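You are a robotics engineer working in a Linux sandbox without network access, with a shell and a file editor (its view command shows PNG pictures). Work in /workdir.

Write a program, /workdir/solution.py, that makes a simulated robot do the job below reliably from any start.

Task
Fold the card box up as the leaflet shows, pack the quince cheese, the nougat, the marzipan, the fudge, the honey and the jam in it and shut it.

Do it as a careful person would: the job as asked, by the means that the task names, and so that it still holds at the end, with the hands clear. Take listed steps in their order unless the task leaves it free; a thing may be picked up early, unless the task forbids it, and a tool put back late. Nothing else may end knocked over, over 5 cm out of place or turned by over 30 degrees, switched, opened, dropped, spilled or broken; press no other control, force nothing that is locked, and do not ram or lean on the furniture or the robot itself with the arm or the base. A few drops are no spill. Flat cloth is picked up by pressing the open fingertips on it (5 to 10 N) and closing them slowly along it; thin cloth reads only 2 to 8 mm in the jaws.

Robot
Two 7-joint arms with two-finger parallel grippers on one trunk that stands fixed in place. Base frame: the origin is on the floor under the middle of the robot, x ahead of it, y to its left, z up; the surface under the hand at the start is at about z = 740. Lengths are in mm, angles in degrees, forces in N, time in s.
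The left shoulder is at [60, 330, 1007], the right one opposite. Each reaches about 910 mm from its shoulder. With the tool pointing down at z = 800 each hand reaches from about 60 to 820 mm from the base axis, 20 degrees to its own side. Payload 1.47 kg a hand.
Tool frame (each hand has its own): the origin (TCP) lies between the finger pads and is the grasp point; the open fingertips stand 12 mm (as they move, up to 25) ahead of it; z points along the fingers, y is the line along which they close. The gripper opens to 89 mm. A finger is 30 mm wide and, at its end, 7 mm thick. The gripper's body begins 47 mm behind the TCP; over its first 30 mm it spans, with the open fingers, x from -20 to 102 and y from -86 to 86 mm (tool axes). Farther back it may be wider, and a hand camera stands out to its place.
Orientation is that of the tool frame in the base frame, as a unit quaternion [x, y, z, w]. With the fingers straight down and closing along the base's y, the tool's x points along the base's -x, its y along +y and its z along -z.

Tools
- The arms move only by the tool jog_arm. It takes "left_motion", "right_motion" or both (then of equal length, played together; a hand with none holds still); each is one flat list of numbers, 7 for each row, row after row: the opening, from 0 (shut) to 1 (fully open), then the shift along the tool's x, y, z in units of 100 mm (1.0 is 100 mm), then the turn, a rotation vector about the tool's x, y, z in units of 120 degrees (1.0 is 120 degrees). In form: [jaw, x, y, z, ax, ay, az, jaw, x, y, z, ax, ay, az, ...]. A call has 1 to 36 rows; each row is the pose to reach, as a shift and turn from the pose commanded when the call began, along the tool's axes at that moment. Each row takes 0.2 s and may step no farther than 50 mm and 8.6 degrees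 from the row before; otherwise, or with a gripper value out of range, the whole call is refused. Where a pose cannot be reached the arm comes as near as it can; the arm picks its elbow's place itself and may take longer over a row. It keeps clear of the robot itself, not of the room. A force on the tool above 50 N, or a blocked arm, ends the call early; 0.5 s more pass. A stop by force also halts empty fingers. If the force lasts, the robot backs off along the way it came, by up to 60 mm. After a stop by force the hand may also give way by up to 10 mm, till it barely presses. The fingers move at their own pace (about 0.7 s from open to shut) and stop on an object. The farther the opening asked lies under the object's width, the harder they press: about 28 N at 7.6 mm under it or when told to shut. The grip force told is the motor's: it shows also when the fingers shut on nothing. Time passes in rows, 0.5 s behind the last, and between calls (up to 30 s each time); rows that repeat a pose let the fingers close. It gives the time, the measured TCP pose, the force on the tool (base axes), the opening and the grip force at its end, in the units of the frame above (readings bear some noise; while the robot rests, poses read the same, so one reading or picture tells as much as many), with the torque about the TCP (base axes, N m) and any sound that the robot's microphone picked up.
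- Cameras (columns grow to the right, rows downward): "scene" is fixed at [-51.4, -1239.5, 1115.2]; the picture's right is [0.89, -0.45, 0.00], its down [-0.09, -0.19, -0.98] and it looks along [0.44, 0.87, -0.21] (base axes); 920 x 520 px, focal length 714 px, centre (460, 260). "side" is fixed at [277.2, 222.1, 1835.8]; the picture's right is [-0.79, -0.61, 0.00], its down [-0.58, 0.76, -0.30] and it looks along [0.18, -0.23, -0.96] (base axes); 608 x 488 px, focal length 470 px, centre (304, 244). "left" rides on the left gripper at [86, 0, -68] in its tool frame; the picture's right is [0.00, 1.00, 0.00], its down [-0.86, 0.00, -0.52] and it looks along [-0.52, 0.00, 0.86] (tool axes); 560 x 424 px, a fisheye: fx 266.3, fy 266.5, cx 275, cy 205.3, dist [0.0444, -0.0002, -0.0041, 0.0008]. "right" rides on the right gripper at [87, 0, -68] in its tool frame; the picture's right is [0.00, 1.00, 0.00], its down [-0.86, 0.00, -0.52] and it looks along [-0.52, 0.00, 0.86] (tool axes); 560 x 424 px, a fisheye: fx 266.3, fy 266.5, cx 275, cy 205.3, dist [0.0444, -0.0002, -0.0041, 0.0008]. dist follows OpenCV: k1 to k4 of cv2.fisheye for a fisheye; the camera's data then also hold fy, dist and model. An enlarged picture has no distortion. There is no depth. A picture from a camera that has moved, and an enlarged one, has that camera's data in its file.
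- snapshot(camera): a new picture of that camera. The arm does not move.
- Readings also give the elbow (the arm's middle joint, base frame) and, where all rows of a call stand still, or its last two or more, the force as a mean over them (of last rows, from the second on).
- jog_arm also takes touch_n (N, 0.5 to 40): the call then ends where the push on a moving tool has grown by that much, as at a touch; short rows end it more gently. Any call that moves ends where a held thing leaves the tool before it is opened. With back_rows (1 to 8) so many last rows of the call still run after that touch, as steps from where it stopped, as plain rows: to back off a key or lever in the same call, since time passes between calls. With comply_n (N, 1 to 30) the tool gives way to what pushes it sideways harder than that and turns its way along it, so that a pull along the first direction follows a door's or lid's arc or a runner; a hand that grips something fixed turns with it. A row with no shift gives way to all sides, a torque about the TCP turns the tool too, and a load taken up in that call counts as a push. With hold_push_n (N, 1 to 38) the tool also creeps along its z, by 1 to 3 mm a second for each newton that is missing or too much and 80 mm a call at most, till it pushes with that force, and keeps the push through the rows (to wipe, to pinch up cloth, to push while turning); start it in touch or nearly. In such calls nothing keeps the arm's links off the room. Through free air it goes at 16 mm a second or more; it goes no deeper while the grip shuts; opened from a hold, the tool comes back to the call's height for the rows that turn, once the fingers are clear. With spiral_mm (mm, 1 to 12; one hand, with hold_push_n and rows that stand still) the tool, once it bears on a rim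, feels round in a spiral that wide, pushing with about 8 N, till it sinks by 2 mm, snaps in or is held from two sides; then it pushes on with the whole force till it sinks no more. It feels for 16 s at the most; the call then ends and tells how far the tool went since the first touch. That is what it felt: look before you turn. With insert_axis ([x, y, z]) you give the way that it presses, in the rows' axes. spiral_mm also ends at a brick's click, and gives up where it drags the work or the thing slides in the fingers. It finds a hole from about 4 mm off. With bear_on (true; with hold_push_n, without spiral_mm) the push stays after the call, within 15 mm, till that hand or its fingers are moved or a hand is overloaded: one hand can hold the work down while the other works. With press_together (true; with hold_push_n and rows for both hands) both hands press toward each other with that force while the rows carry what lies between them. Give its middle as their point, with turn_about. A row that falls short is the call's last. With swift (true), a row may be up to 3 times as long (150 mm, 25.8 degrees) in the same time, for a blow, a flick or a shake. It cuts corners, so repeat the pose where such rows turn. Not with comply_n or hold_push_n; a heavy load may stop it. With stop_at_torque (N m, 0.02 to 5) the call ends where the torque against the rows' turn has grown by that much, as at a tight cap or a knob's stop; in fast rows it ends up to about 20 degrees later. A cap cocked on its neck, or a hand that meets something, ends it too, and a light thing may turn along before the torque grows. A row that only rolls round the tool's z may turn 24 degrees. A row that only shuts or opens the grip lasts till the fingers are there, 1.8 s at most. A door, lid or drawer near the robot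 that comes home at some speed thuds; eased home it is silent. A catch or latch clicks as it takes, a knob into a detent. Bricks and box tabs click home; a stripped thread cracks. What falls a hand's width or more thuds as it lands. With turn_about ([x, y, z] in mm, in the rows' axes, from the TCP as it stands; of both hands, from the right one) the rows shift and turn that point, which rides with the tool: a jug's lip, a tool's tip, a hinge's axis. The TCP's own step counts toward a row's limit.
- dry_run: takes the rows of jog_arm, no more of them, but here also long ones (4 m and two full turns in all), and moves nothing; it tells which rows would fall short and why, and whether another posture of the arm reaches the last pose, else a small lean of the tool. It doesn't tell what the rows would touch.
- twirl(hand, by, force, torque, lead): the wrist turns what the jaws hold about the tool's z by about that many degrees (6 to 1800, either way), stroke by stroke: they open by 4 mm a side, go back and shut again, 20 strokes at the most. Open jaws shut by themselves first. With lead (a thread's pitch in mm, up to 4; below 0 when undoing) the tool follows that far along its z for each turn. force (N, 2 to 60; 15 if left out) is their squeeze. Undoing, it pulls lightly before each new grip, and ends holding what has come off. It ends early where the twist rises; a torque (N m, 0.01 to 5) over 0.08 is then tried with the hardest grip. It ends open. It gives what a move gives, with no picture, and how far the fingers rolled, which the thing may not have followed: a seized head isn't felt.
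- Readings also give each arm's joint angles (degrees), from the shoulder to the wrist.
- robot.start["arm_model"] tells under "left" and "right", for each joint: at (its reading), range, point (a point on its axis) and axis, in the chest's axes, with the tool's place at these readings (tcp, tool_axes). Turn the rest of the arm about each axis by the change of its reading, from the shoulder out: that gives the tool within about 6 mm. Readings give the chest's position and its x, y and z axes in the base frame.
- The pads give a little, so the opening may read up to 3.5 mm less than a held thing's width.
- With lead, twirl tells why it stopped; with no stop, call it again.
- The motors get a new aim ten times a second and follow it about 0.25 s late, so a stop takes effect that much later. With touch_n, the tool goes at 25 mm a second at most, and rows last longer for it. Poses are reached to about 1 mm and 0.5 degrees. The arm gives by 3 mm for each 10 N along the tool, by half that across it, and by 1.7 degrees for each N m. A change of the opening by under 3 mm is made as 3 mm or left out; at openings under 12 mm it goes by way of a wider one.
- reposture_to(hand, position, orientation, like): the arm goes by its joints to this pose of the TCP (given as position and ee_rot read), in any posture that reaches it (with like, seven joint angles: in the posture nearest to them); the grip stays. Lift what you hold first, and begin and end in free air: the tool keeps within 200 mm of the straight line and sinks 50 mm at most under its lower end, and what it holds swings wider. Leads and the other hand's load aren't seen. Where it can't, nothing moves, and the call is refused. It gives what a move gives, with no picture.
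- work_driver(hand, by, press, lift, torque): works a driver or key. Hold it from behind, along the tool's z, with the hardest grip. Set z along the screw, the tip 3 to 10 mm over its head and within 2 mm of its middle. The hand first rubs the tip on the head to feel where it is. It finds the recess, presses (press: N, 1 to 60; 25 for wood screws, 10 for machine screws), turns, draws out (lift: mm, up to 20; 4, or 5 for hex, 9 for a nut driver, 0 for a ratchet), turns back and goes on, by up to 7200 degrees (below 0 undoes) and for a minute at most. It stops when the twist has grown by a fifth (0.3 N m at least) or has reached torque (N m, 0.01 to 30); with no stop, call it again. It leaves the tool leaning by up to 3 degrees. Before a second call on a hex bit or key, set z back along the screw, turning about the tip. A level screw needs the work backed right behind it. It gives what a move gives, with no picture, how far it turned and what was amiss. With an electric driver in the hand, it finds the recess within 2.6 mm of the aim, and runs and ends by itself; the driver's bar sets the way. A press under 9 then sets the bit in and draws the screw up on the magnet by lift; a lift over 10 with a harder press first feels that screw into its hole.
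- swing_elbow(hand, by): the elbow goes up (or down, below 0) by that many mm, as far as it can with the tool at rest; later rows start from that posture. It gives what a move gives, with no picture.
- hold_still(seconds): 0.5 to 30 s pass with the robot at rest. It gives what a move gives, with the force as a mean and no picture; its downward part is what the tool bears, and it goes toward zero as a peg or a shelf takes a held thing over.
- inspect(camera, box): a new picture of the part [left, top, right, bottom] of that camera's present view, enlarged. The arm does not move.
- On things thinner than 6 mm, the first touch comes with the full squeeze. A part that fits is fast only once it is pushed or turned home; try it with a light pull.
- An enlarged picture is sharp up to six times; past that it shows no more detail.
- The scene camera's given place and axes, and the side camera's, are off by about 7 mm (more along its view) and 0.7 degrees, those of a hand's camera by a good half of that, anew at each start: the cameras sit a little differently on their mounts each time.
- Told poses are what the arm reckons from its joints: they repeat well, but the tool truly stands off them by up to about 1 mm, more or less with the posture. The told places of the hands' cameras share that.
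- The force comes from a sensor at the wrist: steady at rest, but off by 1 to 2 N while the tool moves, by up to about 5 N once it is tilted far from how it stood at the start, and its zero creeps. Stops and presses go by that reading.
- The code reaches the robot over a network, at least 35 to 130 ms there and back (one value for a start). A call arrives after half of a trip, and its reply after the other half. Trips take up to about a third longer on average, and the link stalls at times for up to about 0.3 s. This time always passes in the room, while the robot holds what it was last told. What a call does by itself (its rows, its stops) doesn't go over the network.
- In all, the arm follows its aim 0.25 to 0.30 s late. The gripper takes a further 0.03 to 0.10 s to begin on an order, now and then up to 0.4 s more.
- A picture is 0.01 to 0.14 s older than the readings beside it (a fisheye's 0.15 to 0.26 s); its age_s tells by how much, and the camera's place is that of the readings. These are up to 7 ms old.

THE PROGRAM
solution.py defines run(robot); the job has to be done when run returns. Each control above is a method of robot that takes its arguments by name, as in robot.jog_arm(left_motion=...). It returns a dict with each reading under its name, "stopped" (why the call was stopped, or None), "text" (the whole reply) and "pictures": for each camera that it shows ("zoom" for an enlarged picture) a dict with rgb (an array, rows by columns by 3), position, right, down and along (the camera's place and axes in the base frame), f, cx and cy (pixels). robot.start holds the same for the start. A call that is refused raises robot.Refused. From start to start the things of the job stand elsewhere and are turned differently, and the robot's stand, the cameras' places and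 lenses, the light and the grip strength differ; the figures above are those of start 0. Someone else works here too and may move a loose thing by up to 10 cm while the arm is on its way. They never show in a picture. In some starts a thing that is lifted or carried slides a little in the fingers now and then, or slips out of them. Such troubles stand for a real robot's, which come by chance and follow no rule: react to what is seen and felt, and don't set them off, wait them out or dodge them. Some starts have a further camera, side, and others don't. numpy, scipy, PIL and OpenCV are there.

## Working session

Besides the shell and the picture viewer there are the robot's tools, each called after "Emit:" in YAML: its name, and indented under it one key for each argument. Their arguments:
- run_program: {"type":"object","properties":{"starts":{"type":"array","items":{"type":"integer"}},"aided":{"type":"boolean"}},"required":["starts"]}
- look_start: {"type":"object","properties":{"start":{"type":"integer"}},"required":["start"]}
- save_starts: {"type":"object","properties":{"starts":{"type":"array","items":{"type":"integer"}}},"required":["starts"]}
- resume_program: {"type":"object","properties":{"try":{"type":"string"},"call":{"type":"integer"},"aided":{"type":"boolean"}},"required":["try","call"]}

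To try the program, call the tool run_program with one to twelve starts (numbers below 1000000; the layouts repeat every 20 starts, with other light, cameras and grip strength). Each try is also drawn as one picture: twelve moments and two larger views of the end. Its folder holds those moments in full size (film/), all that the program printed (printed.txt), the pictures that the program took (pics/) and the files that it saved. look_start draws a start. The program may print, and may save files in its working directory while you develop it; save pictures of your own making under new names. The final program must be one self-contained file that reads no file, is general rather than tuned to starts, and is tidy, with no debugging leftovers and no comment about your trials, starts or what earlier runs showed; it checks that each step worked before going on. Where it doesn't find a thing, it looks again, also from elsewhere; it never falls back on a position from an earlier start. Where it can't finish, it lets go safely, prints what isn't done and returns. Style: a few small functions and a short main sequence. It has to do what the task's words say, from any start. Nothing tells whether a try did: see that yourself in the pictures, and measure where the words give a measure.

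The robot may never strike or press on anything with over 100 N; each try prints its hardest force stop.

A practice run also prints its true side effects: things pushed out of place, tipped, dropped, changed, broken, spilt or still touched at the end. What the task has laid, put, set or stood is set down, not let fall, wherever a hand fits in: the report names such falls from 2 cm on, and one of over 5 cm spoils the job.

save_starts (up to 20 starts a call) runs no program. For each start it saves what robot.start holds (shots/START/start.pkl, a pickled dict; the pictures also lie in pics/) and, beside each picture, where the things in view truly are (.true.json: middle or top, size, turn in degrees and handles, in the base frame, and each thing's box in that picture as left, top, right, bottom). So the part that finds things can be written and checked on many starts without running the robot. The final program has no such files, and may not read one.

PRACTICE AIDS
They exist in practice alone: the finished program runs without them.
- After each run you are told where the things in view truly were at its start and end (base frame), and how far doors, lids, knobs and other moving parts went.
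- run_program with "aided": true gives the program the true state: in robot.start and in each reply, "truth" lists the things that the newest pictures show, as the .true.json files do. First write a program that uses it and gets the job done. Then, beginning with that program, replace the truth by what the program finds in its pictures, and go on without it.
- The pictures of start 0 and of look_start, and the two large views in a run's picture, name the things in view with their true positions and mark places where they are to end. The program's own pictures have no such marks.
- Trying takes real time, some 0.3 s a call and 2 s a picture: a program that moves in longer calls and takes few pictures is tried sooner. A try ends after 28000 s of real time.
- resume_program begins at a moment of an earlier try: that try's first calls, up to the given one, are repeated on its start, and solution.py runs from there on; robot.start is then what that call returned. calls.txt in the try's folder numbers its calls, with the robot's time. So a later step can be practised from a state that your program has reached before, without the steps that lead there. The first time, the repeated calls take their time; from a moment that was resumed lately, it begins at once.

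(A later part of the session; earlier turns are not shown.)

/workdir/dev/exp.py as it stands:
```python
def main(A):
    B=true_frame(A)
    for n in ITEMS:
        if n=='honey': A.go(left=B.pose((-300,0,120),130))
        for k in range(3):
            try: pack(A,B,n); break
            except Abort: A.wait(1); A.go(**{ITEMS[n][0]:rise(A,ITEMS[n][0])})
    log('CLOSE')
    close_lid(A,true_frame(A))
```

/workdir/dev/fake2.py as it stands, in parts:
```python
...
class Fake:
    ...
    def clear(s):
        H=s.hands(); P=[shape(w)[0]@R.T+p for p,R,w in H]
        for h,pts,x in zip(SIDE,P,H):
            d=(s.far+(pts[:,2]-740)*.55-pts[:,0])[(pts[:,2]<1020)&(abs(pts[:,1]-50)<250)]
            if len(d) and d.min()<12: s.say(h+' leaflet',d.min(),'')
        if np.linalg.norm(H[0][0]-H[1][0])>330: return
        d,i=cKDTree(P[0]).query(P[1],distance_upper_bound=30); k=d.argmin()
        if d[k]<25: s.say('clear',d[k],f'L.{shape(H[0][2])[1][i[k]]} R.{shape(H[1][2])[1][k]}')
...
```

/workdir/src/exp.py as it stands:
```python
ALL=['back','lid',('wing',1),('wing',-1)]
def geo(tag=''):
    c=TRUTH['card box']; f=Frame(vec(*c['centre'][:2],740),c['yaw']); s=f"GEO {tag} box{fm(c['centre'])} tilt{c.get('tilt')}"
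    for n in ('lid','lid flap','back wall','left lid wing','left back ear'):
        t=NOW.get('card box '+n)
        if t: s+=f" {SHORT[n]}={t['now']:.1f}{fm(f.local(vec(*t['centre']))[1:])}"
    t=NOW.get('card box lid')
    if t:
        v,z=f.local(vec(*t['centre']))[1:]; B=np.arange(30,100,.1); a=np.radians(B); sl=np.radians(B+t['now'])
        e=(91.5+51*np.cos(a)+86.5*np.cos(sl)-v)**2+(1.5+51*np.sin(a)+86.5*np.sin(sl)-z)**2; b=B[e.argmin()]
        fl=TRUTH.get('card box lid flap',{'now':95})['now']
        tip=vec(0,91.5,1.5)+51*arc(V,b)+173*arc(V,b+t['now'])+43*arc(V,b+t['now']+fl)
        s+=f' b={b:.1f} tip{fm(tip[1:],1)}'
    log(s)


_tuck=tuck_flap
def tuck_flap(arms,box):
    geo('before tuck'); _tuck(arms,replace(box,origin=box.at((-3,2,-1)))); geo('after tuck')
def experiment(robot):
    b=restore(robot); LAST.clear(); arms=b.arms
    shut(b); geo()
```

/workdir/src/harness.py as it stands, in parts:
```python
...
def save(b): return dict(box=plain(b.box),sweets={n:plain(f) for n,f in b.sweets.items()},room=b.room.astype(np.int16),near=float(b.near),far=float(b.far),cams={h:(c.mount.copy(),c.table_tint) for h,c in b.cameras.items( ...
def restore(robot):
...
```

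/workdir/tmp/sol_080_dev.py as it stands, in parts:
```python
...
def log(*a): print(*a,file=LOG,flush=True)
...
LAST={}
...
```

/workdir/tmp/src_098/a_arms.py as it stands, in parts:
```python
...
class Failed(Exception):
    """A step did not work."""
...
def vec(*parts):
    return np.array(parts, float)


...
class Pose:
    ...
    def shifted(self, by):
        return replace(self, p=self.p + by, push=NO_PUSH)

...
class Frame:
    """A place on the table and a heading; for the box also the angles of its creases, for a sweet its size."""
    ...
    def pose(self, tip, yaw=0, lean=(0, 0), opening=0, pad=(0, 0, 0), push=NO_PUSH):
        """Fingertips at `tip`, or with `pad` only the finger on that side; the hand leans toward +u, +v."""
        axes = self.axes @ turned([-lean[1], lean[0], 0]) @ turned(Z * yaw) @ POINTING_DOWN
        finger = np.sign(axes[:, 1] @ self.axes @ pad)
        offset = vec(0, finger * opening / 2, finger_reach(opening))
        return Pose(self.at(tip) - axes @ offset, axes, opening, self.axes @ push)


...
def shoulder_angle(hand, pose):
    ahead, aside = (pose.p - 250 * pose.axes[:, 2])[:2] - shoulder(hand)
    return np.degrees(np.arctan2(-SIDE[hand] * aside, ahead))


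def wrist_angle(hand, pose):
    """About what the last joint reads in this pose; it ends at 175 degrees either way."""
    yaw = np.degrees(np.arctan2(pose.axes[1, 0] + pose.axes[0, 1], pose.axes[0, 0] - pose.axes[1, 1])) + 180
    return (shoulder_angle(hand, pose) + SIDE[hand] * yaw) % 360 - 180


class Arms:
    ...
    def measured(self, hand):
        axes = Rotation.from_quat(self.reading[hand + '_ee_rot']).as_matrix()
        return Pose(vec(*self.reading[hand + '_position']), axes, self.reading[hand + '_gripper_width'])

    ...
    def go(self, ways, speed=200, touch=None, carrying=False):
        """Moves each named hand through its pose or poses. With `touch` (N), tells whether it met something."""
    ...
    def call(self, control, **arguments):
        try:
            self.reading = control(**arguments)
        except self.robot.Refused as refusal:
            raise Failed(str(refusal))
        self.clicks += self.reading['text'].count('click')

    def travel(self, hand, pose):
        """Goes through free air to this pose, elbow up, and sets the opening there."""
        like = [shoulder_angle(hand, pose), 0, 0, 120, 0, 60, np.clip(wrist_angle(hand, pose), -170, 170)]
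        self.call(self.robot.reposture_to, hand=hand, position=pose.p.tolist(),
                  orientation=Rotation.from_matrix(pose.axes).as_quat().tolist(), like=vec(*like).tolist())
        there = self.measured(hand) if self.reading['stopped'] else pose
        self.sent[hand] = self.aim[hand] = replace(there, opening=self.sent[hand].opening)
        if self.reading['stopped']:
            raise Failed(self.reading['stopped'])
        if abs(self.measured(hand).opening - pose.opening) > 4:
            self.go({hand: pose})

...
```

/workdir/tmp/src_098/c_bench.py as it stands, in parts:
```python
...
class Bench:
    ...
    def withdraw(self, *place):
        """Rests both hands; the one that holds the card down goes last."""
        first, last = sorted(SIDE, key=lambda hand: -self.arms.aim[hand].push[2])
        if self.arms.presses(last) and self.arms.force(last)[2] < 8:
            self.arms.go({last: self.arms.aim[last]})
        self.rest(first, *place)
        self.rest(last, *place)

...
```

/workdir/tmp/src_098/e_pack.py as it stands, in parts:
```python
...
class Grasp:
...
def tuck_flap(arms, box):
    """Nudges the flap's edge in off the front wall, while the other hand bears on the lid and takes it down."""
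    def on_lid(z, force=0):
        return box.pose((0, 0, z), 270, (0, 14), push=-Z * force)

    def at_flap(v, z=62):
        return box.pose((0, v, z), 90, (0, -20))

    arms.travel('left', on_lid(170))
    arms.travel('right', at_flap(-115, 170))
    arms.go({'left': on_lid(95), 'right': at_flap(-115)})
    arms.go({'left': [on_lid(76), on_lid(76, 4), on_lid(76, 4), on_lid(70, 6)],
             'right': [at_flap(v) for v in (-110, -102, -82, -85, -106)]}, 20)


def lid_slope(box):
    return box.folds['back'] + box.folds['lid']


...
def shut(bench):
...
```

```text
The box is folded, packed and shut.

start 146: the program ran to its end; ended at 1123 s after 553 calls; force stops 0; side effects: none; picture: runs/098_start146/film.png
truly, at the start (base frame, mm): card box middle [516.0, -27.0, 741.0], turned -3.0 degrees; quince cheese middle [394.0, 348.0, 750.0], turned 93.0 degrees; card box inside top [517.0, -25.0, 743.0], turned -3.0 degrees; nougat middle [577.0, 388.0, 749.0], turned 53.0 degrees; marzipan middle [466.0, 450.0, 749.0], turned 59.0 degrees; fudge middle [608.0, -274.0, 750.0], turned 93.0 degrees; honey middle [642.0, -428.0, 751.0], turned 145.0 degrees; jam middle [441.0, -488.0, 751.0], turned 16.0 degrees; card box lid middle [528.0, 202.0, 741.0], turned to 0.0 degrees (shut 90.0, open 0.0); card box left lid wing middle [407.0, 212.0, 741.0], turned to 0.0 degrees (shut 90.0, open 0.0); card box back wall middle [523.0, 91.0, 741.0], turned to -0.0 degrees (shut 90.0, open 0.0); card box left back ear middle [391.0, 97.0, 741.0], turned to 0.0 degrees (shut 90.0, open 0.0); card box lid flap middle [534.0, 310.0, 741.0], turned to 0.0 degrees (shut 90.0, open 0.0); card box right lid wing middle [650.0, 199.0, 741.0],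 turned to 0.0 degrees (shut 90.0, open 0.0); card box inner wall middle [507.0, -201.0, 741.0], turned to -0.0 degrees (shut 90.0, open 0.0); card box wall top middle [509.0, -173.0, 741.0], turned to -0.0 degrees (shut 90.0, open 0.0)
truly, at the end (base frame, mm): card box middle [428.0, 22.0, 741.0], turned -92.0 degrees; quince cheese middle [469.0, -29.0, 753.0], turned -2.0 degrees; card box inside top [429.0, 22.0, 743.0], turned -92.0 degrees; marzipan middle [468.0, 78.0, 752.0], turned -92.0 degrees; fudge middle [390.0, 85.0, 753.0], turned 179.0 degrees; honey middle [386.0, 21.0, 754.0], turned -142.0 degrees; jam middle [388.0, -36.0, 754.0], turned 13.0 degrees; card box left lid wing middle [431.0, 125.0, 773.0], turned to 87.8 degrees (shut 90.0, open 0.0); card box left side middle [431.0, 129.0, 767.0], turned to 89.2 degrees (shut 90.0, open 0.0); card box right lid wing middle [426.0, -81.0, 773.0], turned to 87.8 degrees (shut 90.0, open 0.0); card box right side middle [425.0, -85.0, 767.0], turned to 89.2 degrees (shut 90.0, open 0.0); card box left front ear middle [341.0, 102.0, 767.0], turned to 89.6 degrees (shut 90.0, open 0.0); card box left back ear middle [515.0, 98.0, 767.0], turned to 96.1 degrees (shut 90.0, open 0.0); card box lid middle [432.0, 22.0, 793.0], turned to 89.3 degrees (shut 90.0, open 0.0); card box right back ear middle [511.0, -59.0, 767.0], turned to 95.3 degrees (shut 90.0, open 0.0); card box wall top middle [339.0, 24.0, 793.0], turned to 87.7 degrees (shut 90.0, open 0.0)
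truly, parts that move: card box lid turns from 90 (shut) to 0 (open) degrees: 0 at the start, -1 to 89.3 on the way, 89.3 at the end; card box left lid wing turns from 90 (shut) to 0 (open) degrees: 0 at the start, 0 to 112.7 on the way, 87.8 at the end; card box back wall turns from 90 (shut) to 0 (open) degrees: -0 at the start, -0.2 to 38.2 on the way, 38.2 at the end; card box left back ear turns from 90 (shut) to 0 (open) degrees: 0 at the start, -24.6 to 162.2 on the way, 96.1 at the end; card box lid flap turns from 90 (shut) to 0 (open) degrees: 0 at the start, 0 to 164.7 on the way, 97.2 at the end; card box right lid wing turns from 90 (shut) to 0 (open) degrees: 0 at the start, 0 to 113.9 on the way, 87.8 at the end; card box inner wall turns from 90 (shut) to 0 (open) degrees: -0 at the start, -0 to 108.1 on the way, 91.5 at the end; card box wall top turns from 90 (shut) to 0 (open) degrees: -0 at the start, -0 to 116.2 on the way, 87.7 at the end
The box is folded, packed and shut.

start 147: the program ran to its end; ended at 1127 s after 568 calls; force stops 0; side effects: none; picture: runs/098_start147/film.png
truly, at the start (base frame, mm): card box middle [411.0, -52.0, 741.0], turned -8.0 degrees; quince cheese middle [295.0, 506.0, 750.0], turned -124.0 degrees; card box inside top [411.0, -50.0, 743.0], turned -8.0 degrees; nougat middle [461.0, 490.0, 749.0], turned -170.0 degrees; marzipan middle [502.0, 400.0, 749.0], turned -53.0 degrees; fudge middle [283.0, -290.0, 750.0], turned 90.0 degrees; honey middle [613.0, -118.0, 751.0], turned -36.0 degrees; jam middle [386.0, -316.0, 751.0], turned -168.0 degrees; card box front wall middle [395.0, -168.0, 741.0], turned to -0.0 degrees (shut 90.0, open 0.0); card box wall top middle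 [391.0, -196.0, 741.0], turned to -0.0 degrees (shut 90.0, open 0.0); card box inner wall middle [387.0, -224.0, 741.0], turned to -0.0 degrees (shut 90.0, open 0.0); card box right front ear middle [526.0, -186.0, 741.0], turned to -0.0 degrees (shut 90.0, open 0.0); card box right side middle [542.0, -69.0, 741.0], turned to 0.0 degrees (shut 90.0, open 0.0); card box left front ear middle [264.0, -150.0, 741.0], turned to -0.0 degrees (shut 90.0, open 0.0); card box lid flap middle [456.0, 282.0, 741.0], turned to 0.0 degrees (shut 90.0, open 0.0); card box lid middle [442.0, 176.0, 741.0], turned to 0.0 degrees (shut 90.0, open 0.0)
truly, at the end (base frame, mm): card box middle [393.0, 24.0, 741.0], turned -91.0 degrees; quince cheese middle [441.0, -25.0, 753.0], turned -1.0 degrees; card box inside top [395.0, 24.0, 743.0], turned -91.0 degrees; nougat middle [434.0, 32.0, 752.0], turned 89.0 degrees; marzipan middle [436.0, 82.0, 752.0], turned -91.0 degrees; fudge middle [358.0, 87.0, 753.0], turned 179.0 degrees; honey middle [354.0, 23.0, 754.0], turned -20.0 degrees; jam middle [355.0, -35.0, 754.0], turned 176.0 degrees; card box left lid wing middle [395.0, 127.0, 785.0], turned to 87.7 degrees (shut 90.0, open 0.0); card box left side middle [396.0, 131.0, 767.0], turned to 89.2 degrees (shut 90.0, open 0.0); card box right lid wing middle [391.0, -79.0, 785.0], turned to 87.8 degrees (shut 90.0, open 0.0); card box right side middle [391.0, -83.0, 767.0], turned to 89.5 degrees (shut 90.0, open 0.0); card box left front ear middle [307.0, 103.0, 767.0], turned to 89.6 degrees (shut 90.0, open 0.0); card box left back ear middle [480.0, 101.0, 767.0], turned to 95.4 degrees (shut 90.0, open 0.0); card box lid middle [399.0, 24.0, 804.0], turned to 81.5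 degrees (shut 90.0, open 0.0); card box right back ear middle [476.0, -56.0, 767.0], turned to 97.7 degrees (shut 90.0, open 0.0)
truly, parts that move: card box front wall turns from 90 (shut) to 0 (open) degrees: -0 at the start, -0 to 90.4 on the way, 89.4 at the end; card box wall top turns from 90 (shut) to 0 (open) degrees: -0 at the start, -0 to 116.5 on the way, 90.7 at the end; card box inner wall turns from 90 (shut) to 0 (open) degrees: -0 at the start, -0 to 108.2 on the way, 88.5 at the end; card box right front ear turns from 90 (shut) to 0 (open) degrees: -0 at the start, -23.1 to 147.8 on the way, 89.6 at the end; card box right side turns from 90 (shut) to 0 (open) degrees: 0 at the start, 0 to 144.7 on the way, 89.5 at the end; card box left front ear turns from 90 (shut) to 0 (open) degrees: -0 at the start, -25.7 to 145.4 on the way, 89.6 at the end; card box lid flap turns from 90 (shut) to 0 (open) degrees: 0 at the start, 0 to 161.1 on the way, 95.9 at the end; card box lid turns from 90 (shut) to 0 (open) degrees: 0 at the start, -1.2 to 81.5 on the way, 81.5 at the end
Stopped, because it found no way there; nothing moved. Not done: shutting the box

start 148: the program ran to its end; ended at 1067 s after 534 calls; force stops 0; side effects: none; picture: runs/098_start148/film.png
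truly, at the start (base frame, mm): card box middle [421.0, -38.0, 741.0], turned 2.0 degrees; quince cheese middle [587.0, 447.0, 750.0], turned -105.0 degrees; card box inside top [421.0, -36.0, 743.0], turned 2.0 degrees; nougat middle [616.0, 122.0, 749.0], turned -125.0 degrees; marzipan middle [631.0, 286.0, 749.0], turned 97.0 degrees; fudge middle [466.0, -391.0, 750.0], turned 60.0 degrees; honey middle [392.0, -335.0, 751.0], turned -176.0 degrees; jam middle [588.0, -306.0, 751.0], turned 172.0 degrees; card box right lid wing middle [535.0, 199.0, 741.0], turned to 0.0 degrees (shut 90.0, open 0.0); card box lid middle [413.0, 191.0, 741.0], turned to 0.0 degrees (shut 90.0, open 0.0); card box lid flap middle [409.0, 299.0, 741.0], turned to 0.0 degrees (shut 90.0, open 0.0); card box right back ear middle [549.0, 83.0, 741.0], turned to 0.0 degrees (shut 90.0, open 0.0); card box back wall middle [417.0, 79.0, 741.0], turned to -0.0 degrees (shut 90.0, open 0.0); card box left lid wing middle [291.0, 191.0, 741.0], turned to 0.0 degrees (shut 90.0, open 0.0); card box left back ear middle [285.0, 74.0, 741.0], turned to 0.0 degrees (shut 90.0, open 0.0); card box inner wall middle [426.0, -212.0, 741.0], turned to -0.0 degrees (shut 90.0, open 0.0)
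truly, at the end (base frame, mm): card box middle [386.0, 22.0, 741.0], turned -91.0 degrees; quince cheese middle [427.0, -28.0, 753.0], turned 179.0 degrees; card box inside top [388.0, 22.0, 743.0], turned -91.0 degrees; nougat middle [425.0, 29.0, 752.0], turned 89.0 degrees; fudge middle [349.0, 86.0, 753.0], turned 179.0 degrees; honey middle [349.0, 22.0, 754.0], turned -102.0 degrees; jam middle [347.0, -38.0, 754.0], turned 141.0 degrees; card box left lid wing middle [389.0, 125.0, 773.0], turned to 87.8 degrees (shut 90.0, open 0.0); card box left side middle [388.0, 129.0, 767.0], turned to 89.1 degrees (shut 90.0, open 0.0); card box right lid wing middle [386.0, -80.0, 773.0], turned to 87.9 degrees (shut 90.0, open 0.0); card box right side middle [385.0, -84.0, 767.0], turned to 89.6 degrees (shut 90.0, open 0.0); card box left front ear middle [299.0, 101.0, 767.0], turned to 89.6 degrees (shut 90.0, open 0.0); card box left back ear middle [472.0, 100.0, 767.0], turned to 97.9 degrees (shut 90.0, open 0.0); card box lid middle [391.0, 22.0, 793.0], turned to 89.2 degrees (shut 90.0, open 0.0); card box right back ear middle [471.0, -57.0, 767.0], turned to 94.9 degrees (shut 90.0, open 0.0); card box right front ear middle [297.0, -54.0, 767.0], turned to 89.6 degrees (shut 90.0, open 0.0)
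truly, parts that move: card box right lid wing turns from 90 (shut) to 0 (open) degrees: 0 at the start, 0 to 112.5 on the way, 87.9 at the end; card box lid turns from 90 (shut) to 0 (open) degrees: 0 at the start, -1 to 89.2 on the way, 89.2 at the end; card box lid flap turns from 90 (shut) to 0 (open) degrees: 0 at the start, 0 to 165.1 on the way, 97.3 at the end; card box right back ear turns from 90 (shut) to 0 (open) degrees: 0 at the start, -27.4 to 164.3 on the way, 94.9 at the end; card box back wall turns from 90 (shut) to 0 (open) degrees: -0 at the start, -0.1 to 37.3 on the way, 37.3 at the end; card box left lid wing turns from 90 (shut) to 0 (open) degrees: 0 at the start, 0 to 109.2 on the way, 87.8 at the end; card box left back ear turns from 90 (shut) to 0 (open) degrees: 0 at the start, -25.9 to 165.7 on the way, 97.9 at the end; card box inner wall turns from 90 (shut) to 0 (open) degrees: -0 at the start, -0 to 108.6 on the way, 91.6 at the end
The box is folded, packed and shut.

start 149: the program ran to its end; ended at 1144 s after 574 calls; force stops 0; side effects: none; picture: runs/098_start149/film.png
truly, at the start (base frame, mm): card box middle [516.0, 112.0, 741.0], turned -16.0 degrees; quince cheese middle [638.0, 530.0, 750.0], turned -63.0 degrees; card box inside top [517.0, 113.0, 743.0], turned -16.0 degrees; nougat middle [773.0, 389.0, 749.0], turned 51.0 degrees; marzipan middle [375.0, 366.0, 749.0], turned 43.0 degrees; fudge middle [544.0, -312.0, 750.0], turned -159.0 degrees; honey middle [524.0, -183.0, 751.0], turned 148.0 degrees; jam middle [613.0, -179.0, 751.0], turned -178.0 degrees; card box left back ear middle [423.0, 261.0, 741.0], turned to 0.0 degrees (shut 90.0, open 0.0); card box left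 lid wing middle [465.0, 369.0, 741.0], turned to 0.0 degrees (shut 90.0, open 0.0); card box back wall middle [549.0, 224.0, 741.0], turned to -0.0 degrees (shut 90.0, open 0.0); card box lid middle [581.0, 332.0, 741.0], turned to 0.0 degrees (shut 90.0, open 0.0); card box inner wall middle [467.0, -56.0, 741.0], turned to -0.0 degrees (shut 90.0, open 0.0); card box wall top middle [475.0, -28.0, 741.0], turned to -0.0 degrees (shut 90.0, open 0.0); card box left side middle [389.0, 149.0, 741.0], turned to 0.0 degrees (shut 90.0, open 0.0); card box front wall middle [483.0, -1.0, 741.0], turned to -0.0 degrees (shut 90.0, open 0.0)
truly, at the end (base frame, mm): card box middle [419.0, 22.0, 741.0], turned -91.0 degrees; quince cheese middle [461.0, -29.0, 753.0], turned 179.0 degrees; card box inside top [421.0, 22.0, 743.0], turned -91.0 degrees; nougat middle [458.0, 28.0, 752.0], turned -91.0 degrees; marzipan middle [458.0, 78.0, 752.0], turned -91.0 degrees; fudge middle [379.0, 84.0, 753.0], turned -1.0 degrees; honey middle [378.0, 20.0, 754.0], turned 161.0 degrees; jam middle [379.0, -36.0, 754.0], turned 122.0 degrees; card box left lid wing middle [422.0, 125.0, 772.0], turned to 87.8 degrees (shut 90.0, open 0.0); card box left side middle [421.0, 129.0, 767.0], turned to 89.2 degrees (shut 90.0, open 0.0); card box right lid wing middle [418.0, -81.0, 772.0], turned to 87.9 degrees (shut 90.0, open 0.0); card box right side middle [417.0, -85.0, 767.0], turned to 89.6 degrees (shut 90.0, open 0.0); card box left front ear middle [332.0, 101.0, 767.0], turned to 89.6 degrees (shut 90.0, open 0.0); card box left back ear middle [506.0, 99.0, 767.0], turned to 95.9 degrees (shut 90.0, open 0.0); card box lid middle [423.0, 22.0, 792.0], turned to 89.5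 degrees (shut 90.0, open 0.0); card box right back ear middle [503.0, -58.0, 767.0], turned to 95.2 degrees (shut 90.0, open 0.0)
truly, parts that move: card box left back ear turns from 90 (shut) to 0 (open) degrees: 0 at the start, -23 to 161.6 on the way, 95.9 at the end; card box left lid wing turns from 90 (shut) to 0 (open) degrees: 0 at the start, 0 to 112.5 on the way, 87.8 at the end; card box back wall turns from 90 (shut) to 0 (open) degrees: -0 at the start, -0.1 to 77.9 on the way, 77.9 at the end; card box lid turns from 90 (shut) to 0 (open) degrees: 0 at the start, -1 to 89.5 on the way, 89.5 at the end; card box inner wall turns from 90 (shut) to 0 (open) degrees: -0 at the start, -0 to 108.3 on the way, 90.7 at the end; card box wall top turns from 90 (shut) to 0 (open) degrees: -0 at the start, -0 to 115.7 on the way, 88.5 at the end; card box left side turns from 90 (shut) to 0 (open) degrees: 0 at the start, 0 to 144.5 on the way, 89.2 at the end; card box front wall turns from 90 (shut) to 0 (open) degrees: -0 at the start, -0 to 90.4 on the way, 89.4 at the end
Interrupted: the honey was not gripped squarely
The box is folded, packed and shut.

start 150: the program ran to its end; ended at 1196 s after 628 calls; force stops 0; side effects: none; picture: runs/098_start150/film.png
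truly, at the start (base frame, mm): card box middle [588.0, 40.0, 741.0], turned -1.0 degrees; quince cheese middle [803.0, 413.0, 750.0], turned 116.0 degrees; card box inside top [588.0, 41.0, 743.0], turned -1.0 degrees; nougat middle [600.0, 450.0, 749.0], turned -59.0 degrees; marzipan middle [413.0, 550.0, 749.0], turned 13.0 degrees; fudge middle [434.0, -211.0, 750.0], turned -40.0 degrees; honey middle [472.0, -385.0, 751.0], turned -117.0 degrees; jam middle [553.0, -275.0, 751.0], turned 88.0 degrees; card box left front ear middle [453.0, -75.0, 741.0], turned to -0.0 degrees (shut 90.0, open 0.0); card box wall top middle [585.0, -107.0, 741.0], turned to -0.0 degrees (shut 90.0, open 0.0); card box inner wall middle [584.0, -135.0, 741.0], turned to -0.0 degrees (shut 90.0, open 0.0); card box front wall middle [585.0, -78.0, 741.0], turned to -0.0 degrees (shut 90.0, open 0.0); card box left side middle [456.0, 43.0, 741.0], turned to 0.0 degrees (shut 90.0, open 0.0); card box left back ear middle [459.0, 160.0, 741.0], turned to 0.0 degrees (shut 90.0, open 0.0); card box left lid wing middle [472.0, 275.0, 741.0], turned to 0.0 degrees (shut 90.0, open 0.0); card box right front ear middle [717.0, -81.0, 741.0], turned to -0.0 degrees (shut 90.0, open 0.0)
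truly, at the end (base frame, mm): card box middle [425.0, 21.0, 741.0], turned -91.0 degrees; quince cheese middle [469.0, -29.0, 753.0], turned -1.0 degrees; card box inside top [427.0, 21.0, 743.0], turned -91.0 degrees; nougat middle [464.0, 28.0, 752.0], turned 89.0 degrees; marzipan middle [463.0, 78.0, 752.0], turned -90.0 degrees; fudge middle [386.0, 84.0, 753.0], turned -1.0 degrees; honey middle [384.0, 20.0, 754.0], turned -43.0 degrees; jam middle [385.0, -38.0, 754.0], turned 28.0 degrees; card box left lid wing middle [427.0, 124.0, 772.0], turned to 87.8 degrees (shut 90.0, open 0.0); card box left side middle [426.0, 128.0, 767.0], turned to 89.2 degrees (shut 90.0, open 0.0); card box right lid wing middle [425.0, -82.0, 772.0], turned to 87.9 degrees (shut 90.0, open 0.0); card box right side middle [423.0, -86.0, 767.0], turned to 89.7 degrees (shut 90.0, open 0.0); card box left front ear middle [338.0, 100.0, 767.0], turned to 89.6 degrees (shut 90.0, open 0.0); card box left back ear middle [511.0, 98.0, 767.0], turned to 96.7 degrees (shut 90.0, open 0.0); card box lid middle [429.0, 21.0, 792.0], turned to 89.5 degrees (shut 90.0, open 0.0); card box right back ear middle [510.0, -58.0, 767.0], turned to 95.0 degrees (shut 90.0, open 0.0)
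truly, parts that move: card box left front ear turns from 90 (shut) to 0 (open) degrees: -0 at the start, -20 to 146.5 on the way, 89.6 at the end; card box wall top turns from 90 (shut) to 0 (open) degrees: -0 at the start, -0 to 116.5 on the way, 88.8 at the end; card box inner wall turns from 90 (shut) to 0 (open) degrees: -0 at the start, -0 to 108.5 on the way, 90.4 at the end; card box front wall turns from 90 (shut) to 0 (open) degrees: -0 at the start, -0 to 90.3 on the way, 89.4 at the end; card box left side turns from 90 (shut) to 0 (open) degrees: 0 at the start, 0 to 143.5 on the way, 89.2 at the end; card box left back ear turns from 90 (shut) to 0 (open) degrees: 0 at the start, -20 to 164.1 on the way, 96.7 at the end; card box left lid wing turns from 90 (shut) to 0 (open) degrees: 0 at the start, 0 to 111.9 on the way, 87.8 at the end; card box right front ear turns from 90 (shut) to 0 (open) degrees: -0 at the start, -27.9 to 146.2 on the way, 89.6 at the end
Interrupted: stopped in row 2 (right hand): the held thing left the tool; the commanded pose is now the measured one
The box is folded, packed and shut.

start 151: the program ran to its end; ended at 989 s after 511 calls; force stops 0; side effects: none; picture: runs/098_start151/film.png
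truly, at the start (base frame, mm): card box middle [422.0, 18.0, 741.0], turned -1.0 degrees; quince cheese middle [314.0, 449.0, 750.0], turned 50.0 degrees; card box inside top [422.0, 19.0, 743.0], turned -1.0 degrees; nougat middle [455.0, 439.0, 749.0], turned 58.0 degrees; marzipan middle [617.0, 451.0, 749.0], turned -80.0 degrees; fudge middle [296.0, -303.0, 750.0], turned 82.0 degrees; honey middle [452.0, -295.0, 751.0], turned 9.0 degrees; jam middle [675.0, -236.0, 751.0], turned -145.0 degrees; card box inner wall middle [419.0, -157.0, 741.0], turned to -0.0 degrees (shut 90.0, open 0.0); card box wall top middle [420.0, -129.0, 741.0], turned to -0.0 degrees (shut 90.0, open 0.0); card box front wall middle [420.0, -100.0, 741.0], turned to -0.0 degrees (shut 90.0, open 0.0); card box right front ear middle [552.0, -102.0, 741.0], turned to -0.0 degrees (shut 90.0, open 0.0); card box lid middle [426.0, 247.0, 741.0], turned to 0.0 degrees (shut 90.0, open 0.0); card box left front ear middle [288.0, -98.0, 741.0], turned to -0.0 degrees (shut 90.0, open 0.0); card box left lid wing middle [304.0, 252.0, 741.0], turned to 0.0 degrees (shut 90.0, open 0.0); card box back wall middle [424.0, 135.0, 741.0], turned to -0.0 degrees (shut 90.0, open 0.0)
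truly, at the end (base frame, mm): card box middle [371.0, 22.0, 741.0], turned -91.0 degrees; quince cheese middle [417.0, -28.0, 753.0], turned -1.0 degrees; card box inside top [373.0, 22.0, 743.0], turned -91.0 degrees; nougat middle [409.0, 28.0, 752.0], turned -91.0 degrees; fudge middle [332.0, 85.0, 753.0], turned 179.0 degrees; honey middle [331.0, 21.0, 754.0], turned 68.0 degrees; jam middle [331.0, -36.0, 754.0], turned 154.0 degrees; card box left lid wing middle [374.0, 125.0, 772.0], turned to 87.8 degrees (shut 90.0, open 0.0); card box left side middle [373.0, 129.0, 767.0], turned to 89.2 degrees (shut 90.0, open 0.0); card box right lid wing middle [370.0, -81.0, 772.0], turned to 87.9 degrees (shut 90.0, open 0.0); card box right side middle [369.0, -85.0, 767.0], turned to 89.5 degrees (shut 90.0, open 0.0); card box left back ear middle [457.0, 99.0, 767.0], turned to 96.5 degrees (shut 90.0, open 0.0); card box left front ear middle [284.0, 101.0, 767.0], turned to 89.6 degrees (shut 90.0, open 0.0); card box lid middle [375.0, 22.0, 792.0], turned to 89.4 degrees (shut 90.0, open 0.0); card box right back ear middle [453.0, -58.0, 767.0], turned to 98.3 degrees (shut 90.0, open 0.0); card box right front ear middle [281.0, -54.0, 767.0], turned to 89.6 degrees (shut 90.0, open 0.0)
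truly, parts that move: card box inner wall turns from 90 (shut) to 0 (open) degrees: -0 at the start, -0 to 108.3 on the way, 90 at the end; card box wall top turns from 90 (shut) to 0 (open) degrees: -0 at the start, -0 to 118 on the way, 89.2 at the end; card box front wall turns from 90 (shut) to 0 (open) degrees: -0 at the start, -0 to 90.4 on the way, 89.4 at the end; card box right front ear turns from 90 (shut) to 0 (open) degrees: -0 at the start, -27.9 to 146.2 on the way, 89.6 at the end; card box lid turns from 90 (shut) to 0 (open) degrees: 0 at the start, -0.8 to 89.4 on the way, 89.4 at the end; card box left front ear turns from 90 (shut) to 0 (open) degrees: -0 at the start, -23 to 147.7 on the way, 89.6 at the end; card box left lid wing turns from 90 (shut) to 0 (open) degrees: 0 at the start, 0 to 108 on the way, 87.8 at the end; card box back wall turns from 90 (shut) to 0 (open) degrees: -0 at the start, -0.1 to 37.8 on the way, 37.8 at the end
The box is folded, packed and shut.
```

```bash
cd /workdir; tail -32 runs/098_start147/calls.txt | tr '\n' ';'; echo; for r in runs/098_*; do echo -n "$r "; tail -45 $r/calls.txt | awk '{printf "%s", substr($4,1,1)}'; echo; done; python3 -c "
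from PIL import Image
Image.open('runs/098_start147/film.png').crop((0,600,1280,1000)).save('tmp/m.png')"
```

```text
536 1057.0 s jog_arm;537 1060.2 s jog_arm;538 1061.8 s jog_arm;539 1063.9 s jog_arm;540 1065.2 s jog_arm;541 1066.5 s jog_arm;542 1069.4 s reposture_to;543 1070.9 s jog_arm;544 1072.1 s jog_arm;545 1075.0 s reposture_to;546 1076.4 s jog_arm;547 1077.5 s hold_still;548 1077.5 s snapshot;549 1078.6 s hold_still;550 1078.7 s snapshot;551 1084.7 s reposture_to;552 1092.6 s jog_arm;553 1093.6 s jog_arm;554 1098.4 s reposture_to;555 1099.5 s hold_still;556 1099.5 s snapshot;557 1100.6 s hold_still;558 1100.7 s snapshot;559 1104.3 s reposture_to;560 1109.2 s reposture_to;561 1110.5 s jog_arm;562 1115.2 s jog_arm;563 1116.5 s jog_arm;564 1117.6 s jog_arm;565 1122.3 s reposture_to;566 1124.2 s jog_arm;567 1126.6 s reposture_to;
runs/098_start140 jjjjrjhshsrhsjrhshsrrjjjjjjjjrjjrjhshsrjjjrjr
runs/098_start141 jjjjrjhshsrhsjrhshsrrjjjjjjjjrjjrjhshsrjjjrjr
runs/098_start142 jjjjjjrjhshsrhsjrhshsrrjjjjjjjjrjjrjhshsrjjjr
runs/098_start143 jjjjjjrjhshsrhsjrhshsrrjjjjjjjjrjjrjhshsrjjjr
runs/098_start144 jjjjjjrjhshsrhsjrhshsrrjjjjjjjjrjjrjhshsrjjjr
runs/098_start145 jjjjrjhshsrhsjrhshsrrjjjjjjjjrjjrjhshsrjjjrjr
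runs/098_start146 jjjjrjhshsrhsjrhshsrrjjjjjjjjrjjrjhshsrjjjrjr
runs/098_start147 rhsjrhshsrrjjjjjjjjrjjrjhshsrjjrhshsrrjjjjrjr
runs/098_start148 jjjjjjrjhshsrhsjrhshsrrjjjjjjjjrjjrjhshsrjjjr
runs/098_start149 jjjjrjhshsrhsjrhshsrrjjjjjjjjrjjrjhshsrjjjrjr
runs/098_start150 jjjjrjhshsrhsjrhshsrrjjjjjjjjrjjrjhshsrjjjrjr
runs/098_start151 jjjjjjrjhshsrhsjrhshsrrjjjjjjjjrjjrjhshsrjjjr
```

View /workdir/tmp/m.png

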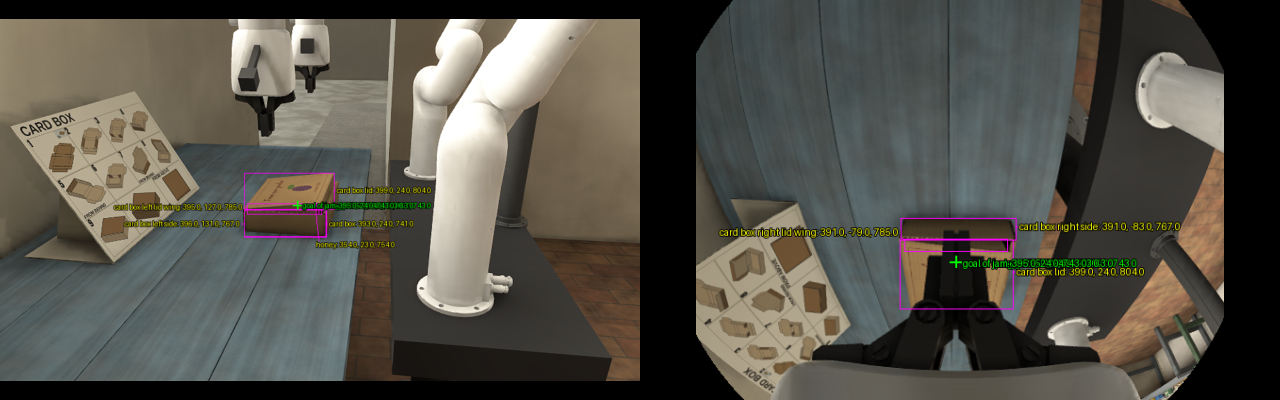

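```bash
cd /workdir; python3 - <<'E'
s=open('src/e_pack.py').read()
old=s[s.index("    arms.travel('left', on_lid(170))"):s.index("def lid_slope")]
s=s.replace(old,'''    aside = on_lid(170).shifted(170 * V)
    arms.travel('right', at_flap(-115, 170))
    arms.travel('left', aside)
    arms.go({'left': [on_lid(130), on_lid(95)], 'right': at_flap(-115)})
    arms.go({'left': [on_lid(76), on_lid(76, 4), on_lid(76, 4), on_lid(70, 6)],
             'right': [at_flap(v) for v in (-110, -102, -82, -85, -106)]}, 20)
    arms.go({'left': [on_lid(130), aside], 'right': at_flap(-115, 170)})


''')
open('src/e_pack.py','w').write(s)
s=open('src/a_arms.py').read()
old=s[s.index("    def travel(self"):s.index("        there = self.measured(hand) if")]
s=s.replace(old,'''    def reposture(self, hand, pose):
        """Asks for a way to this pose, elbow up; where there is none, asks again from higher up."""
        like = [shoulder_angle(hand, pose), 0, 0, 120, 0, 60, np.clip(wrist_angle(hand, pose), -170, 170)]
        turn = Rotation.from_matrix(pose.axes).as_quat()
        for _ in range(3):
            with suppress(Failed):
                return self.call(self.robot.reposture_to, hand=hand, position=pose.p.tolist(),
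                                 orientation=turn.tolist(), like=vec(*like).tolist())
            self.go({hand: self.aim[hand].shifted(20 * Z)})
        raise Failed(f'the {hand} arm found no way to its next pose')

    def travel(self, hand, pose):
        """Goes through free air to this pose and sets the opening there."""
        self.reposture(hand, pose)
''')
open('src/a_arms.py','w').write(s)
e=open('src/exp.py').read()
e=e[:e.index('_tuck=')]+'''
_tuck=tuck_flap
def tuck_flap(arms,box):
    geo('before tuck'); _tuck(arms,box); geo('after tuck')
def experiment(robot):
    b=restore(robot); LAST.clear(); arms=b.arms
    shut(b); geo(); real=b.box
    for x,yaw in ((295,-92),(330,-88),(393,-91),(420,-93),(445,-88)):
        b.box=Frame(vec(x,22,740),yaw); b.withdraw(); _tuck(arms,Frame(vec(x,22,752),yaw)); b.withdraw()
    try: arms.travel('right',Frame(vec(1500,0,740)).pose(Z*200))
    except Failed as f: log('EXPECTED',f)
    b.withdraw()
'''
open('src/exp.py','w').write(e)
E
dev/mk exp; grep -l REFUSED runs/07[89]*/log.txt runs/08*/log.txt | head; grep -h REFUSED runs/07[89]*/log.txt runs/08*/log.txt | cut -c1-150 | sort | uniq -c
```

```text
(no output)
```

Emit:
resume_program:
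  try: "089_start132"
  call: 565
  aided: true

```text
start 132: the program ran to its end; ended at 1378 s after 122 calls; force stops 0; side effects: none; picture: runs/099_start132/film.png
truly, at the start (base frame, mm): card box middle [454.0, -89.0, 741.0], turned 3.0 degrees; quince cheese middle [453.0, 378.0, 750.0], turned 92.0 degrees; card box inside top [454.0, -88.0, 743.0], turned 3.0 degrees; nougat middle [586.0, 395.0, 749.0], turned -114.0 degrees; marzipan middle [321.0, 329.0, 749.0], turned 149.0 degrees; fudge middle [345.0, -466.0, 750.0], turned 64.0 degrees; honey middle [506.0, -345.0, 751.0], turned 87.0 degrees; jam middle [404.0, -340.0, 751.0], turned 59.0 degrees; card box wall top middle [460.0, -235.0, 741.0], turned to -0.0 degrees (shut 90.0, open 0.0); card box inner wall middle [462.0, -264.0, 741.0], turned to -0.0 degrees (shut 90.0, open 0.0); card box front wall middle [459.0, -206.0, 741.0], turned to -0.0 degrees (shut 90.0, open 0.0); card box right front ear middle [591.0, -201.0, 741.0], turned to -0.0 degrees (shut 90.0, open 0.0); card box left front ear middle [327.0, -213.0, 741.0], turned to -0.0 degrees (shut 90.0, open 0.0); card box right side middle [586.0, -83.0, 741.0], turned to 0.0 degrees (shut 90.0, open 0.0); card box left lid wing middle [321.0, 138.0, 741.0], turned to 0.0 degrees (shut 90.0, open 0.0); card box lid middle [443.0, 140.0, 741.0], turned to 0.0 degrees (shut 90.0, open 0.0)
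truly, at the end (base frame, mm): card box middle [362.0, 23.0, 741.0], turned -90.0 degrees; quince cheese middle [409.0, -26.0, 753.0], turned 1.0 degrees; card box inside top [363.0, 23.0, 743.0], turned -90.0 degrees; nougat middle [401.0, 31.0, 752.0], turned 90.0 degrees; marzipan middle [402.0, 81.0, 752.0], turned 91.0 degrees; fudge middle [322.0, 85.0, 753.0], turned -179.0 degrees; honey middle [322.0, 21.0, 754.0], turned 164.0 degrees; jam middle [324.0, -37.0, 754.0], turned 30.0 degrees; card box left lid wing middle [363.0, 126.0, 772.0], turned to 87.9 degrees (shut 90.0, open 0.0); card box left side middle [361.0, 130.0, 767.0], turned to 89.6 degrees (shut 90.0, open 0.0); card box left back ear middle [447.0, 102.0, 767.0], turned to 95.2 degrees (shut 90.0, open 0.0); card box right lid wing middle [363.0, -79.0, 772.0], turned to 87.9 degrees (shut 90.0, open 0.0); card box right side middle [362.0, -83.0, 767.0], turned to 89.7 degrees (shut 90.0, open 0.0); card box right back ear middle [446.0, -55.0, 767.0], turned to 97.9 degrees (shut 90.0, open 0.0); card box lid middle [366.0, 23.0, 792.0], turned to 90.0 degrees (shut 90.0, open 0.0); card box back wall middle [453.0, 24.0, 767.0], turned to 90.6 degrees (shut 90.0, open 0.0)
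truly, parts that move: card box wall top turns from 90 (shut) to 0 (open) degrees: -0 at the start, -0 to 92.5 on the way, 92.5 at the end; card box inner wall turns from 90 (shut) to 0 (open) degrees: -0 at the start, -0 to 91.1 on the way, 86.7 at the end; card box front wall turns from 90 (shut) to 0 (open) degrees: -0 at the start, -0 to 89.5 on the way, 89.5 at the end; card box right front ear turns from 90 (shut) to 0 (open) degrees: -0 at the start, -0 to -0 on the way, -0 at the end; card box left front ear turns from 90 (shut) to 0 (open) degrees: -0 at the start, -0 to -0 on the way, -0 at the end; card box right side turns from 90 (shut) to 0 (open) degrees: 0 at the start, 0 to 89.8 on the way, 89.7 at the end; card box left lid wing turns from 90 (shut) to 0 (open) degrees: 0 at the start, 0 to 104.7 on the way, 87.9 at the end; card box lid turns from 90 (shut) to 0 (open) degrees: 0 at the start, 0 to 90 on the way, 90 at the end
```

```bash
cd /workdir; r=$(ls -d runs/099*); tail -n +9 $r/log.txt | grep -E "GEO|REFUSED|EXC|EXPECTED|PRINT|stopped|j[1-7]=|reach|F\(.*[0-9][0-9]" | cut -c1-190; grep -c tuck_flap $r/log.txt
```

```text
#12 t1132 shut_lid:1338 | (361,24)y-90 lid=75 | L:w72 R:F(1,-1,2)w73 stopped in row 5 (left hand): the force on the tool changed by as much
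#13 t1134 shut_lid:1339 | (361,24)y-90  | L:w75 R:F(0,-1,2)w76 
#14 t1135 rest:629 | (361,24)y-90 wt=92 | L:w75 R:F(0,-1,2)w76 
#16 t1139 rest:630 | (361,24)y-90 fw=89 iw=87 | L:w0 R:F(0,-1,2)w76 
#16 t1139 rest:630 T | (361,24)y-90  | L:w0 R:F(0,-1,2)w76 
#17 t1140 rest:629 | (361,24)y-90  | L:w0 R:F(1,-1,2)w76 
#25 t1161 press_lid:1373 | (361,24)y-90  | L:w0 R:F(1,-0,1)w0 stopped in row 36 (right hand): the force on the tool changed by as mu
GEO before tuck box(361,24,741) tilt0 lid=75.6(8,73) flap=94.9(-80,73) Lw=87.7(-1,55) Lbe=95.2(86,27) b=90.3 tip(-83.4,52.2)
GEO after tuck box(362,23,741) tilt0 lid=82.7(5,63) flap=95.1(-81,53) Lw=87.8(-1,44) Lbe=95.2(85,27) b=90.4 tip(-82.0,30.3)
GEO  box(362,23,741) tilt0 lid=90.0(4,52) Lw=87.9(1,32) Lbe=95.2(85,27) b=90.5 tip(-77.8,8.2)
REFUSED reposture_to it found no way there; nothing moved
REFUSED reposture_to it found no way there; nothing moved
REFUSED reposture_to it found no way there; nothing moved
EXPECTED the right arm found no way to its next pose
30
```

```bash
cd /workdir; for f in $(grep -l "passed its limit" runs/07[89]*/log.txt runs/08[01]*/log.txt); do echo == $f; grep -B3 -m2 "passed its limit" $f | grep -v PRINT | cut -c1-175; done 2>/dev/null | head -50; sed -n 112,196p src/d_fold.py
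```

```text
== runs/078_start32/log.txt
#215 t414 approach:809 | (438,-6)y1  | L:F(-2,-2,34)w0 R:w86 
#216 t416 lift:814 | (438,-5)y1  | L:F(-0,8,31)w0 R:e(0,2,-0)F(3,-19,-1)w89 
#217 t419 lift:823 | (438,-5)y1 iw=16 wt=60 | L:F(-0,1,31)w0 R:e(0,-0,5)F(-3,-6,8)w88 
#218 t420 fold_inner_wall:884 | (439,1)y1 fw=2 iw=10 wt=65 | L:F(-1,1,4)w0 R:F(0,-2,0)w87 stopped in row 2 (right hand): the force on the tool passed its limit 
== runs/079_start36/log.txt
#216 t411 approach:809 | (407,-1)y1  | L:F(-3,0,30)w0 R:w86 
#217 t414 lift:814 | (407,-1)y1  | L:F(-1,12,30)w0 R:F(3,-19,0)w89 
#218 t417 lift:823 | (407,-1)y1 iw=16 wt=59 | L:F(-1,2,30)w0 R:e(0,-1,4)F(-5,-7,10)w89 
#219 t418 fold_inner_wall:884 | (408,6)y1 fw=5 iw=8 wt=62 | L:F(-1,1,3)w0 R:F(-0,-2,1)w89 stopped in row 3 (right hand): the force on the tool passed its limit 
== runs/079_start60/log.txt
#216 t413 approach:809 | (495,2)y-1  | L:F(1,-0,32)w0 R:w86 
#217 t415 lift:814 | (495,2)y-1  | L:F(1,12,32)w0 R:e(0,2,-1)F(2,-17,0)w89 
#218 t418 lift:823 | (495,2)y-1 iw=15 wt=59 | L:F(1,3,32)w0 R:e(0,-1,4)F(-4,-6,10)w89 
#219 t418 fold_inner_wall:884 | (496,5)y-1 fw=8 iw=9 wt=64 | L:e(0,1,2)F(-2,2,4)w0 R:F(-0,-2,1)w87 stopped in row 3 (right hand): the force on the tool passed its limit 
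== runs/080_start98/log.txt
#207 t405 fold_ear:866 T | (371,-2)y1  | L:F(-1,-2,26)w0 R:w0 
#208 t406 fold_ear:867 | (371,-2)y1  | L:F(-0,-2,27)w0 R:w0 
#209 t411 fold_ear:868 | (371,-2)y1 Lfe=87 Ls=74 | L:F(-0,-2,27)w0 R:w38 
#210 t412 fold_ear:870 | (371,12)y-3 Ls=89 | L:e(1,0,2)F(1,1,3)w0 R:w22 stopped in row 5 (left hand): the force on the tool passed its limit a
== runs/081_start110/log.txt
#429 t817 take_front:752 T | (439,-112)y-1  | L:w0 R:w0 
#430 t820 take_front:753 | (439,-113)y-1 wt=89 | L:w0 R:e(2,-0,3)F(1,-1,6)w10 
#431 t821 take_front:756 | (439,-113)y-1  | L:w0 R:e(2,-0,3)F(1,-1,6)w10 
#432 t822 slide_box:761 | (438,-100)y-9 TILT1  | L:w0 R:w10 stopped in row 4 (right hand): the force on the tool passed its limit 
== runs/081_start118/log.txt
#250 t471 roll_front:921 | (369,1)y0 fw=86 iw=32 wt=89 | L:F(-3,2,32)w0 R:e(-1,1,3)F(-2,-3,11)w31 
#251 t472 roll_front:921 | (369,1)y0 fw=89 iw=58 wt=98 | L:F(-3,2,32)w0 R:e(0,1,2)F(-1,0,8)w20 
#252 t475 press_tabs:932 | (369,1)y0 iw=64 wt=96 | L:F(-3,2,32)w0 R:e(0,4,0)F(1,6,-2)w25 
#253 t476 press_tabs:934 | (369,-1)y0  | L:e(0,-1,2)F(-1,0,5)w0 R:w24 stopped in row 3 (left hand): the force on the tool passed its limit a
        offset = (self.arms.measured(self.hand).p - edge.p) @ self.box.axes @ self.out
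        way = []
        for angle in [angle for angle in (0, 6, 12, 19, 26, 33, 40, 47, 54, 62, 75) if angle <= top]:
            c, s = cos_sin(angle)
            push = (4 * min(1, angle / 12) * arc(self.out, angle + 90)
                    - force * np.interp(angle, (12, 28, 45, 75), fade) * arc(self.out, angle))
            height = self.length * s - np.interp(angle, (45, 62, 75), lag)
            way.append(self.pad(self.length * c + offset, height, push=push))
        self.go(way)

    def stand_up(self, angle, force=0):
        """Brings the panel from this angle to nearly upright."""
        self.approach()
        if angle < 30:
            self.lift(force)
        else:
            self.bend((angle - 15, self.length - 6, 5, 0), (75, self.length - 8, 5, 4))


def fold_side(arms, box, s):
    """Folds a side wall far over, so that it springs back to upright."""
    pin = pin_down(arms, box, 'left', (-s * 66, 35), 22, 30, 100 - s * 55)
    side = Flap(arms, box, pin, vec(s * 106.5, -10, 0), s * U, 51.5, 'right', -90)
    side.stand_up(box.folds.get(('side', s), 0), 18)
    side.bend((90, 38, 8, 6), (110, 38, 14, 6), (131, 40, 20, 6))
    side.bend((140, 42, 16, 14), (147, 42, 14, 14), speed=40)
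    arms.wait(2)
    side.bend((147, 42, 14, 9))
    arms.wait(5)
    side.bend((130, 42, 14, 5), (105, 40, 12, 3), (75, 45, 8, 0), (55, 48, 8, 0), speed=80)


def fold_ear(arms, box, hand, s, e, angle, seconds):
    """Sweeps an ear in with shut fingers, then opens them astride the side wall and bends the ear far over."""
    def sweep(angle, radius, z=7):
        c, n = cos_sin(angle)
        along, inward = vec(-s * n, e * c, 0), vec(-s * c, -e * n, 0)
        tip = vec(s * 106.5, e * 88, z) + radius * along - 16.5 * inward
        return box.pose(tip, e * (90 - s * (90 - max(angle, 0))), -8 * inward[:2])

    def astride(u, v, opening, z=20):
        return box.pose((s * u, e * (v + 15), z), e * 90, opening=opening, pad=-s * U)

    u, v = vec(106.5, 88) + vec(*cos_sin(angle)) @ [[1.5, 34], [-34, 1.5]]
    arms.travel(hand, sweep(-35, 46, 110))
    arms.go({hand: sweep(-35, 46)})
    arms.go({hand: [sweep(-10, 46), sweep(15, 46), sweep(35, 44), sweep(60, 36), sweep(80, 28, 9),
                    astride(82, 93, 10, 14), astride(84, 93, 25, 18), *[astride(84, 93, 50)] * 3]}, 80)
    arms.go({hand: [astride(86, 80, 50), astride(86, 78, 38), *[astride(86, 78, 26)] * 2,
                    astride(88, 62, 23), astride(u, v, 110 - u)]}, 80)
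    arms.wait(seconds)
    arms.go({hand: [astride(86, 70, 25), astride(86, 88, 25), astride(86, 112, 25), astride(86, 112, 25, 110)]}, 80)
    arms.go({hand: [astride(86, 112, 0, 110)] * 2})


def fold_front_ear(arms, box, s):
    pin_down(arms, box, 'left', (0, 60), 28, 28)
    fold_ear(arms, box, 'right', s, -1, 148, 2)


def fold_back_ear(arms, box, s):
    take_front(arms, box, 15)
    fold_ear(arms, box, 'left', s, 1, 164, 8)


def fold_inner_wall(arms, box):
    """Creases the front's inner wall beforehand, so that it will roll over the wall."""
    pin = pin_down(arms, box, 'left', (0, 60), 28, 32)
    inner = Flap(arms, box, pin, vec(0, -143.5, 0), -V, 53.5, 'right', 180, 86)
    if box.folds.get('rim', 0) < 30:
        inner.approach()
        inner.lift(20, fade=(1, 0.45, 0.2, 0), lag=(0, 1, 4))
        arms.rise('right', box.origin[2] + 110)
    inner.stand_up(max(33, box.folds.get('rim', 0)))
    inner.bend((90, 42, 10, 5), (110, 40, 16, 5), (128, 40, 20, 5))
    arms.wait(4)
    inner.bend((100, 40, 12, 3), (65, 45, 8, 0), (45, 48, 8, 0), speed=80)


def roll_front(arms, box):
    """Stands the front wall up, rolls its inner wall over the ears and presses the tabs into their slots."""
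    def span(outer, inner, z, lean, push):
        """The outer finger `outer` mm inside the crease, the inner one at `inner` and height z."""
        c, s = cos_sin(lean)
        return wall.pad(-outer, z - (inner - outer) * s / c, lean, vec(0, *push), (inner - outer) / c)
```

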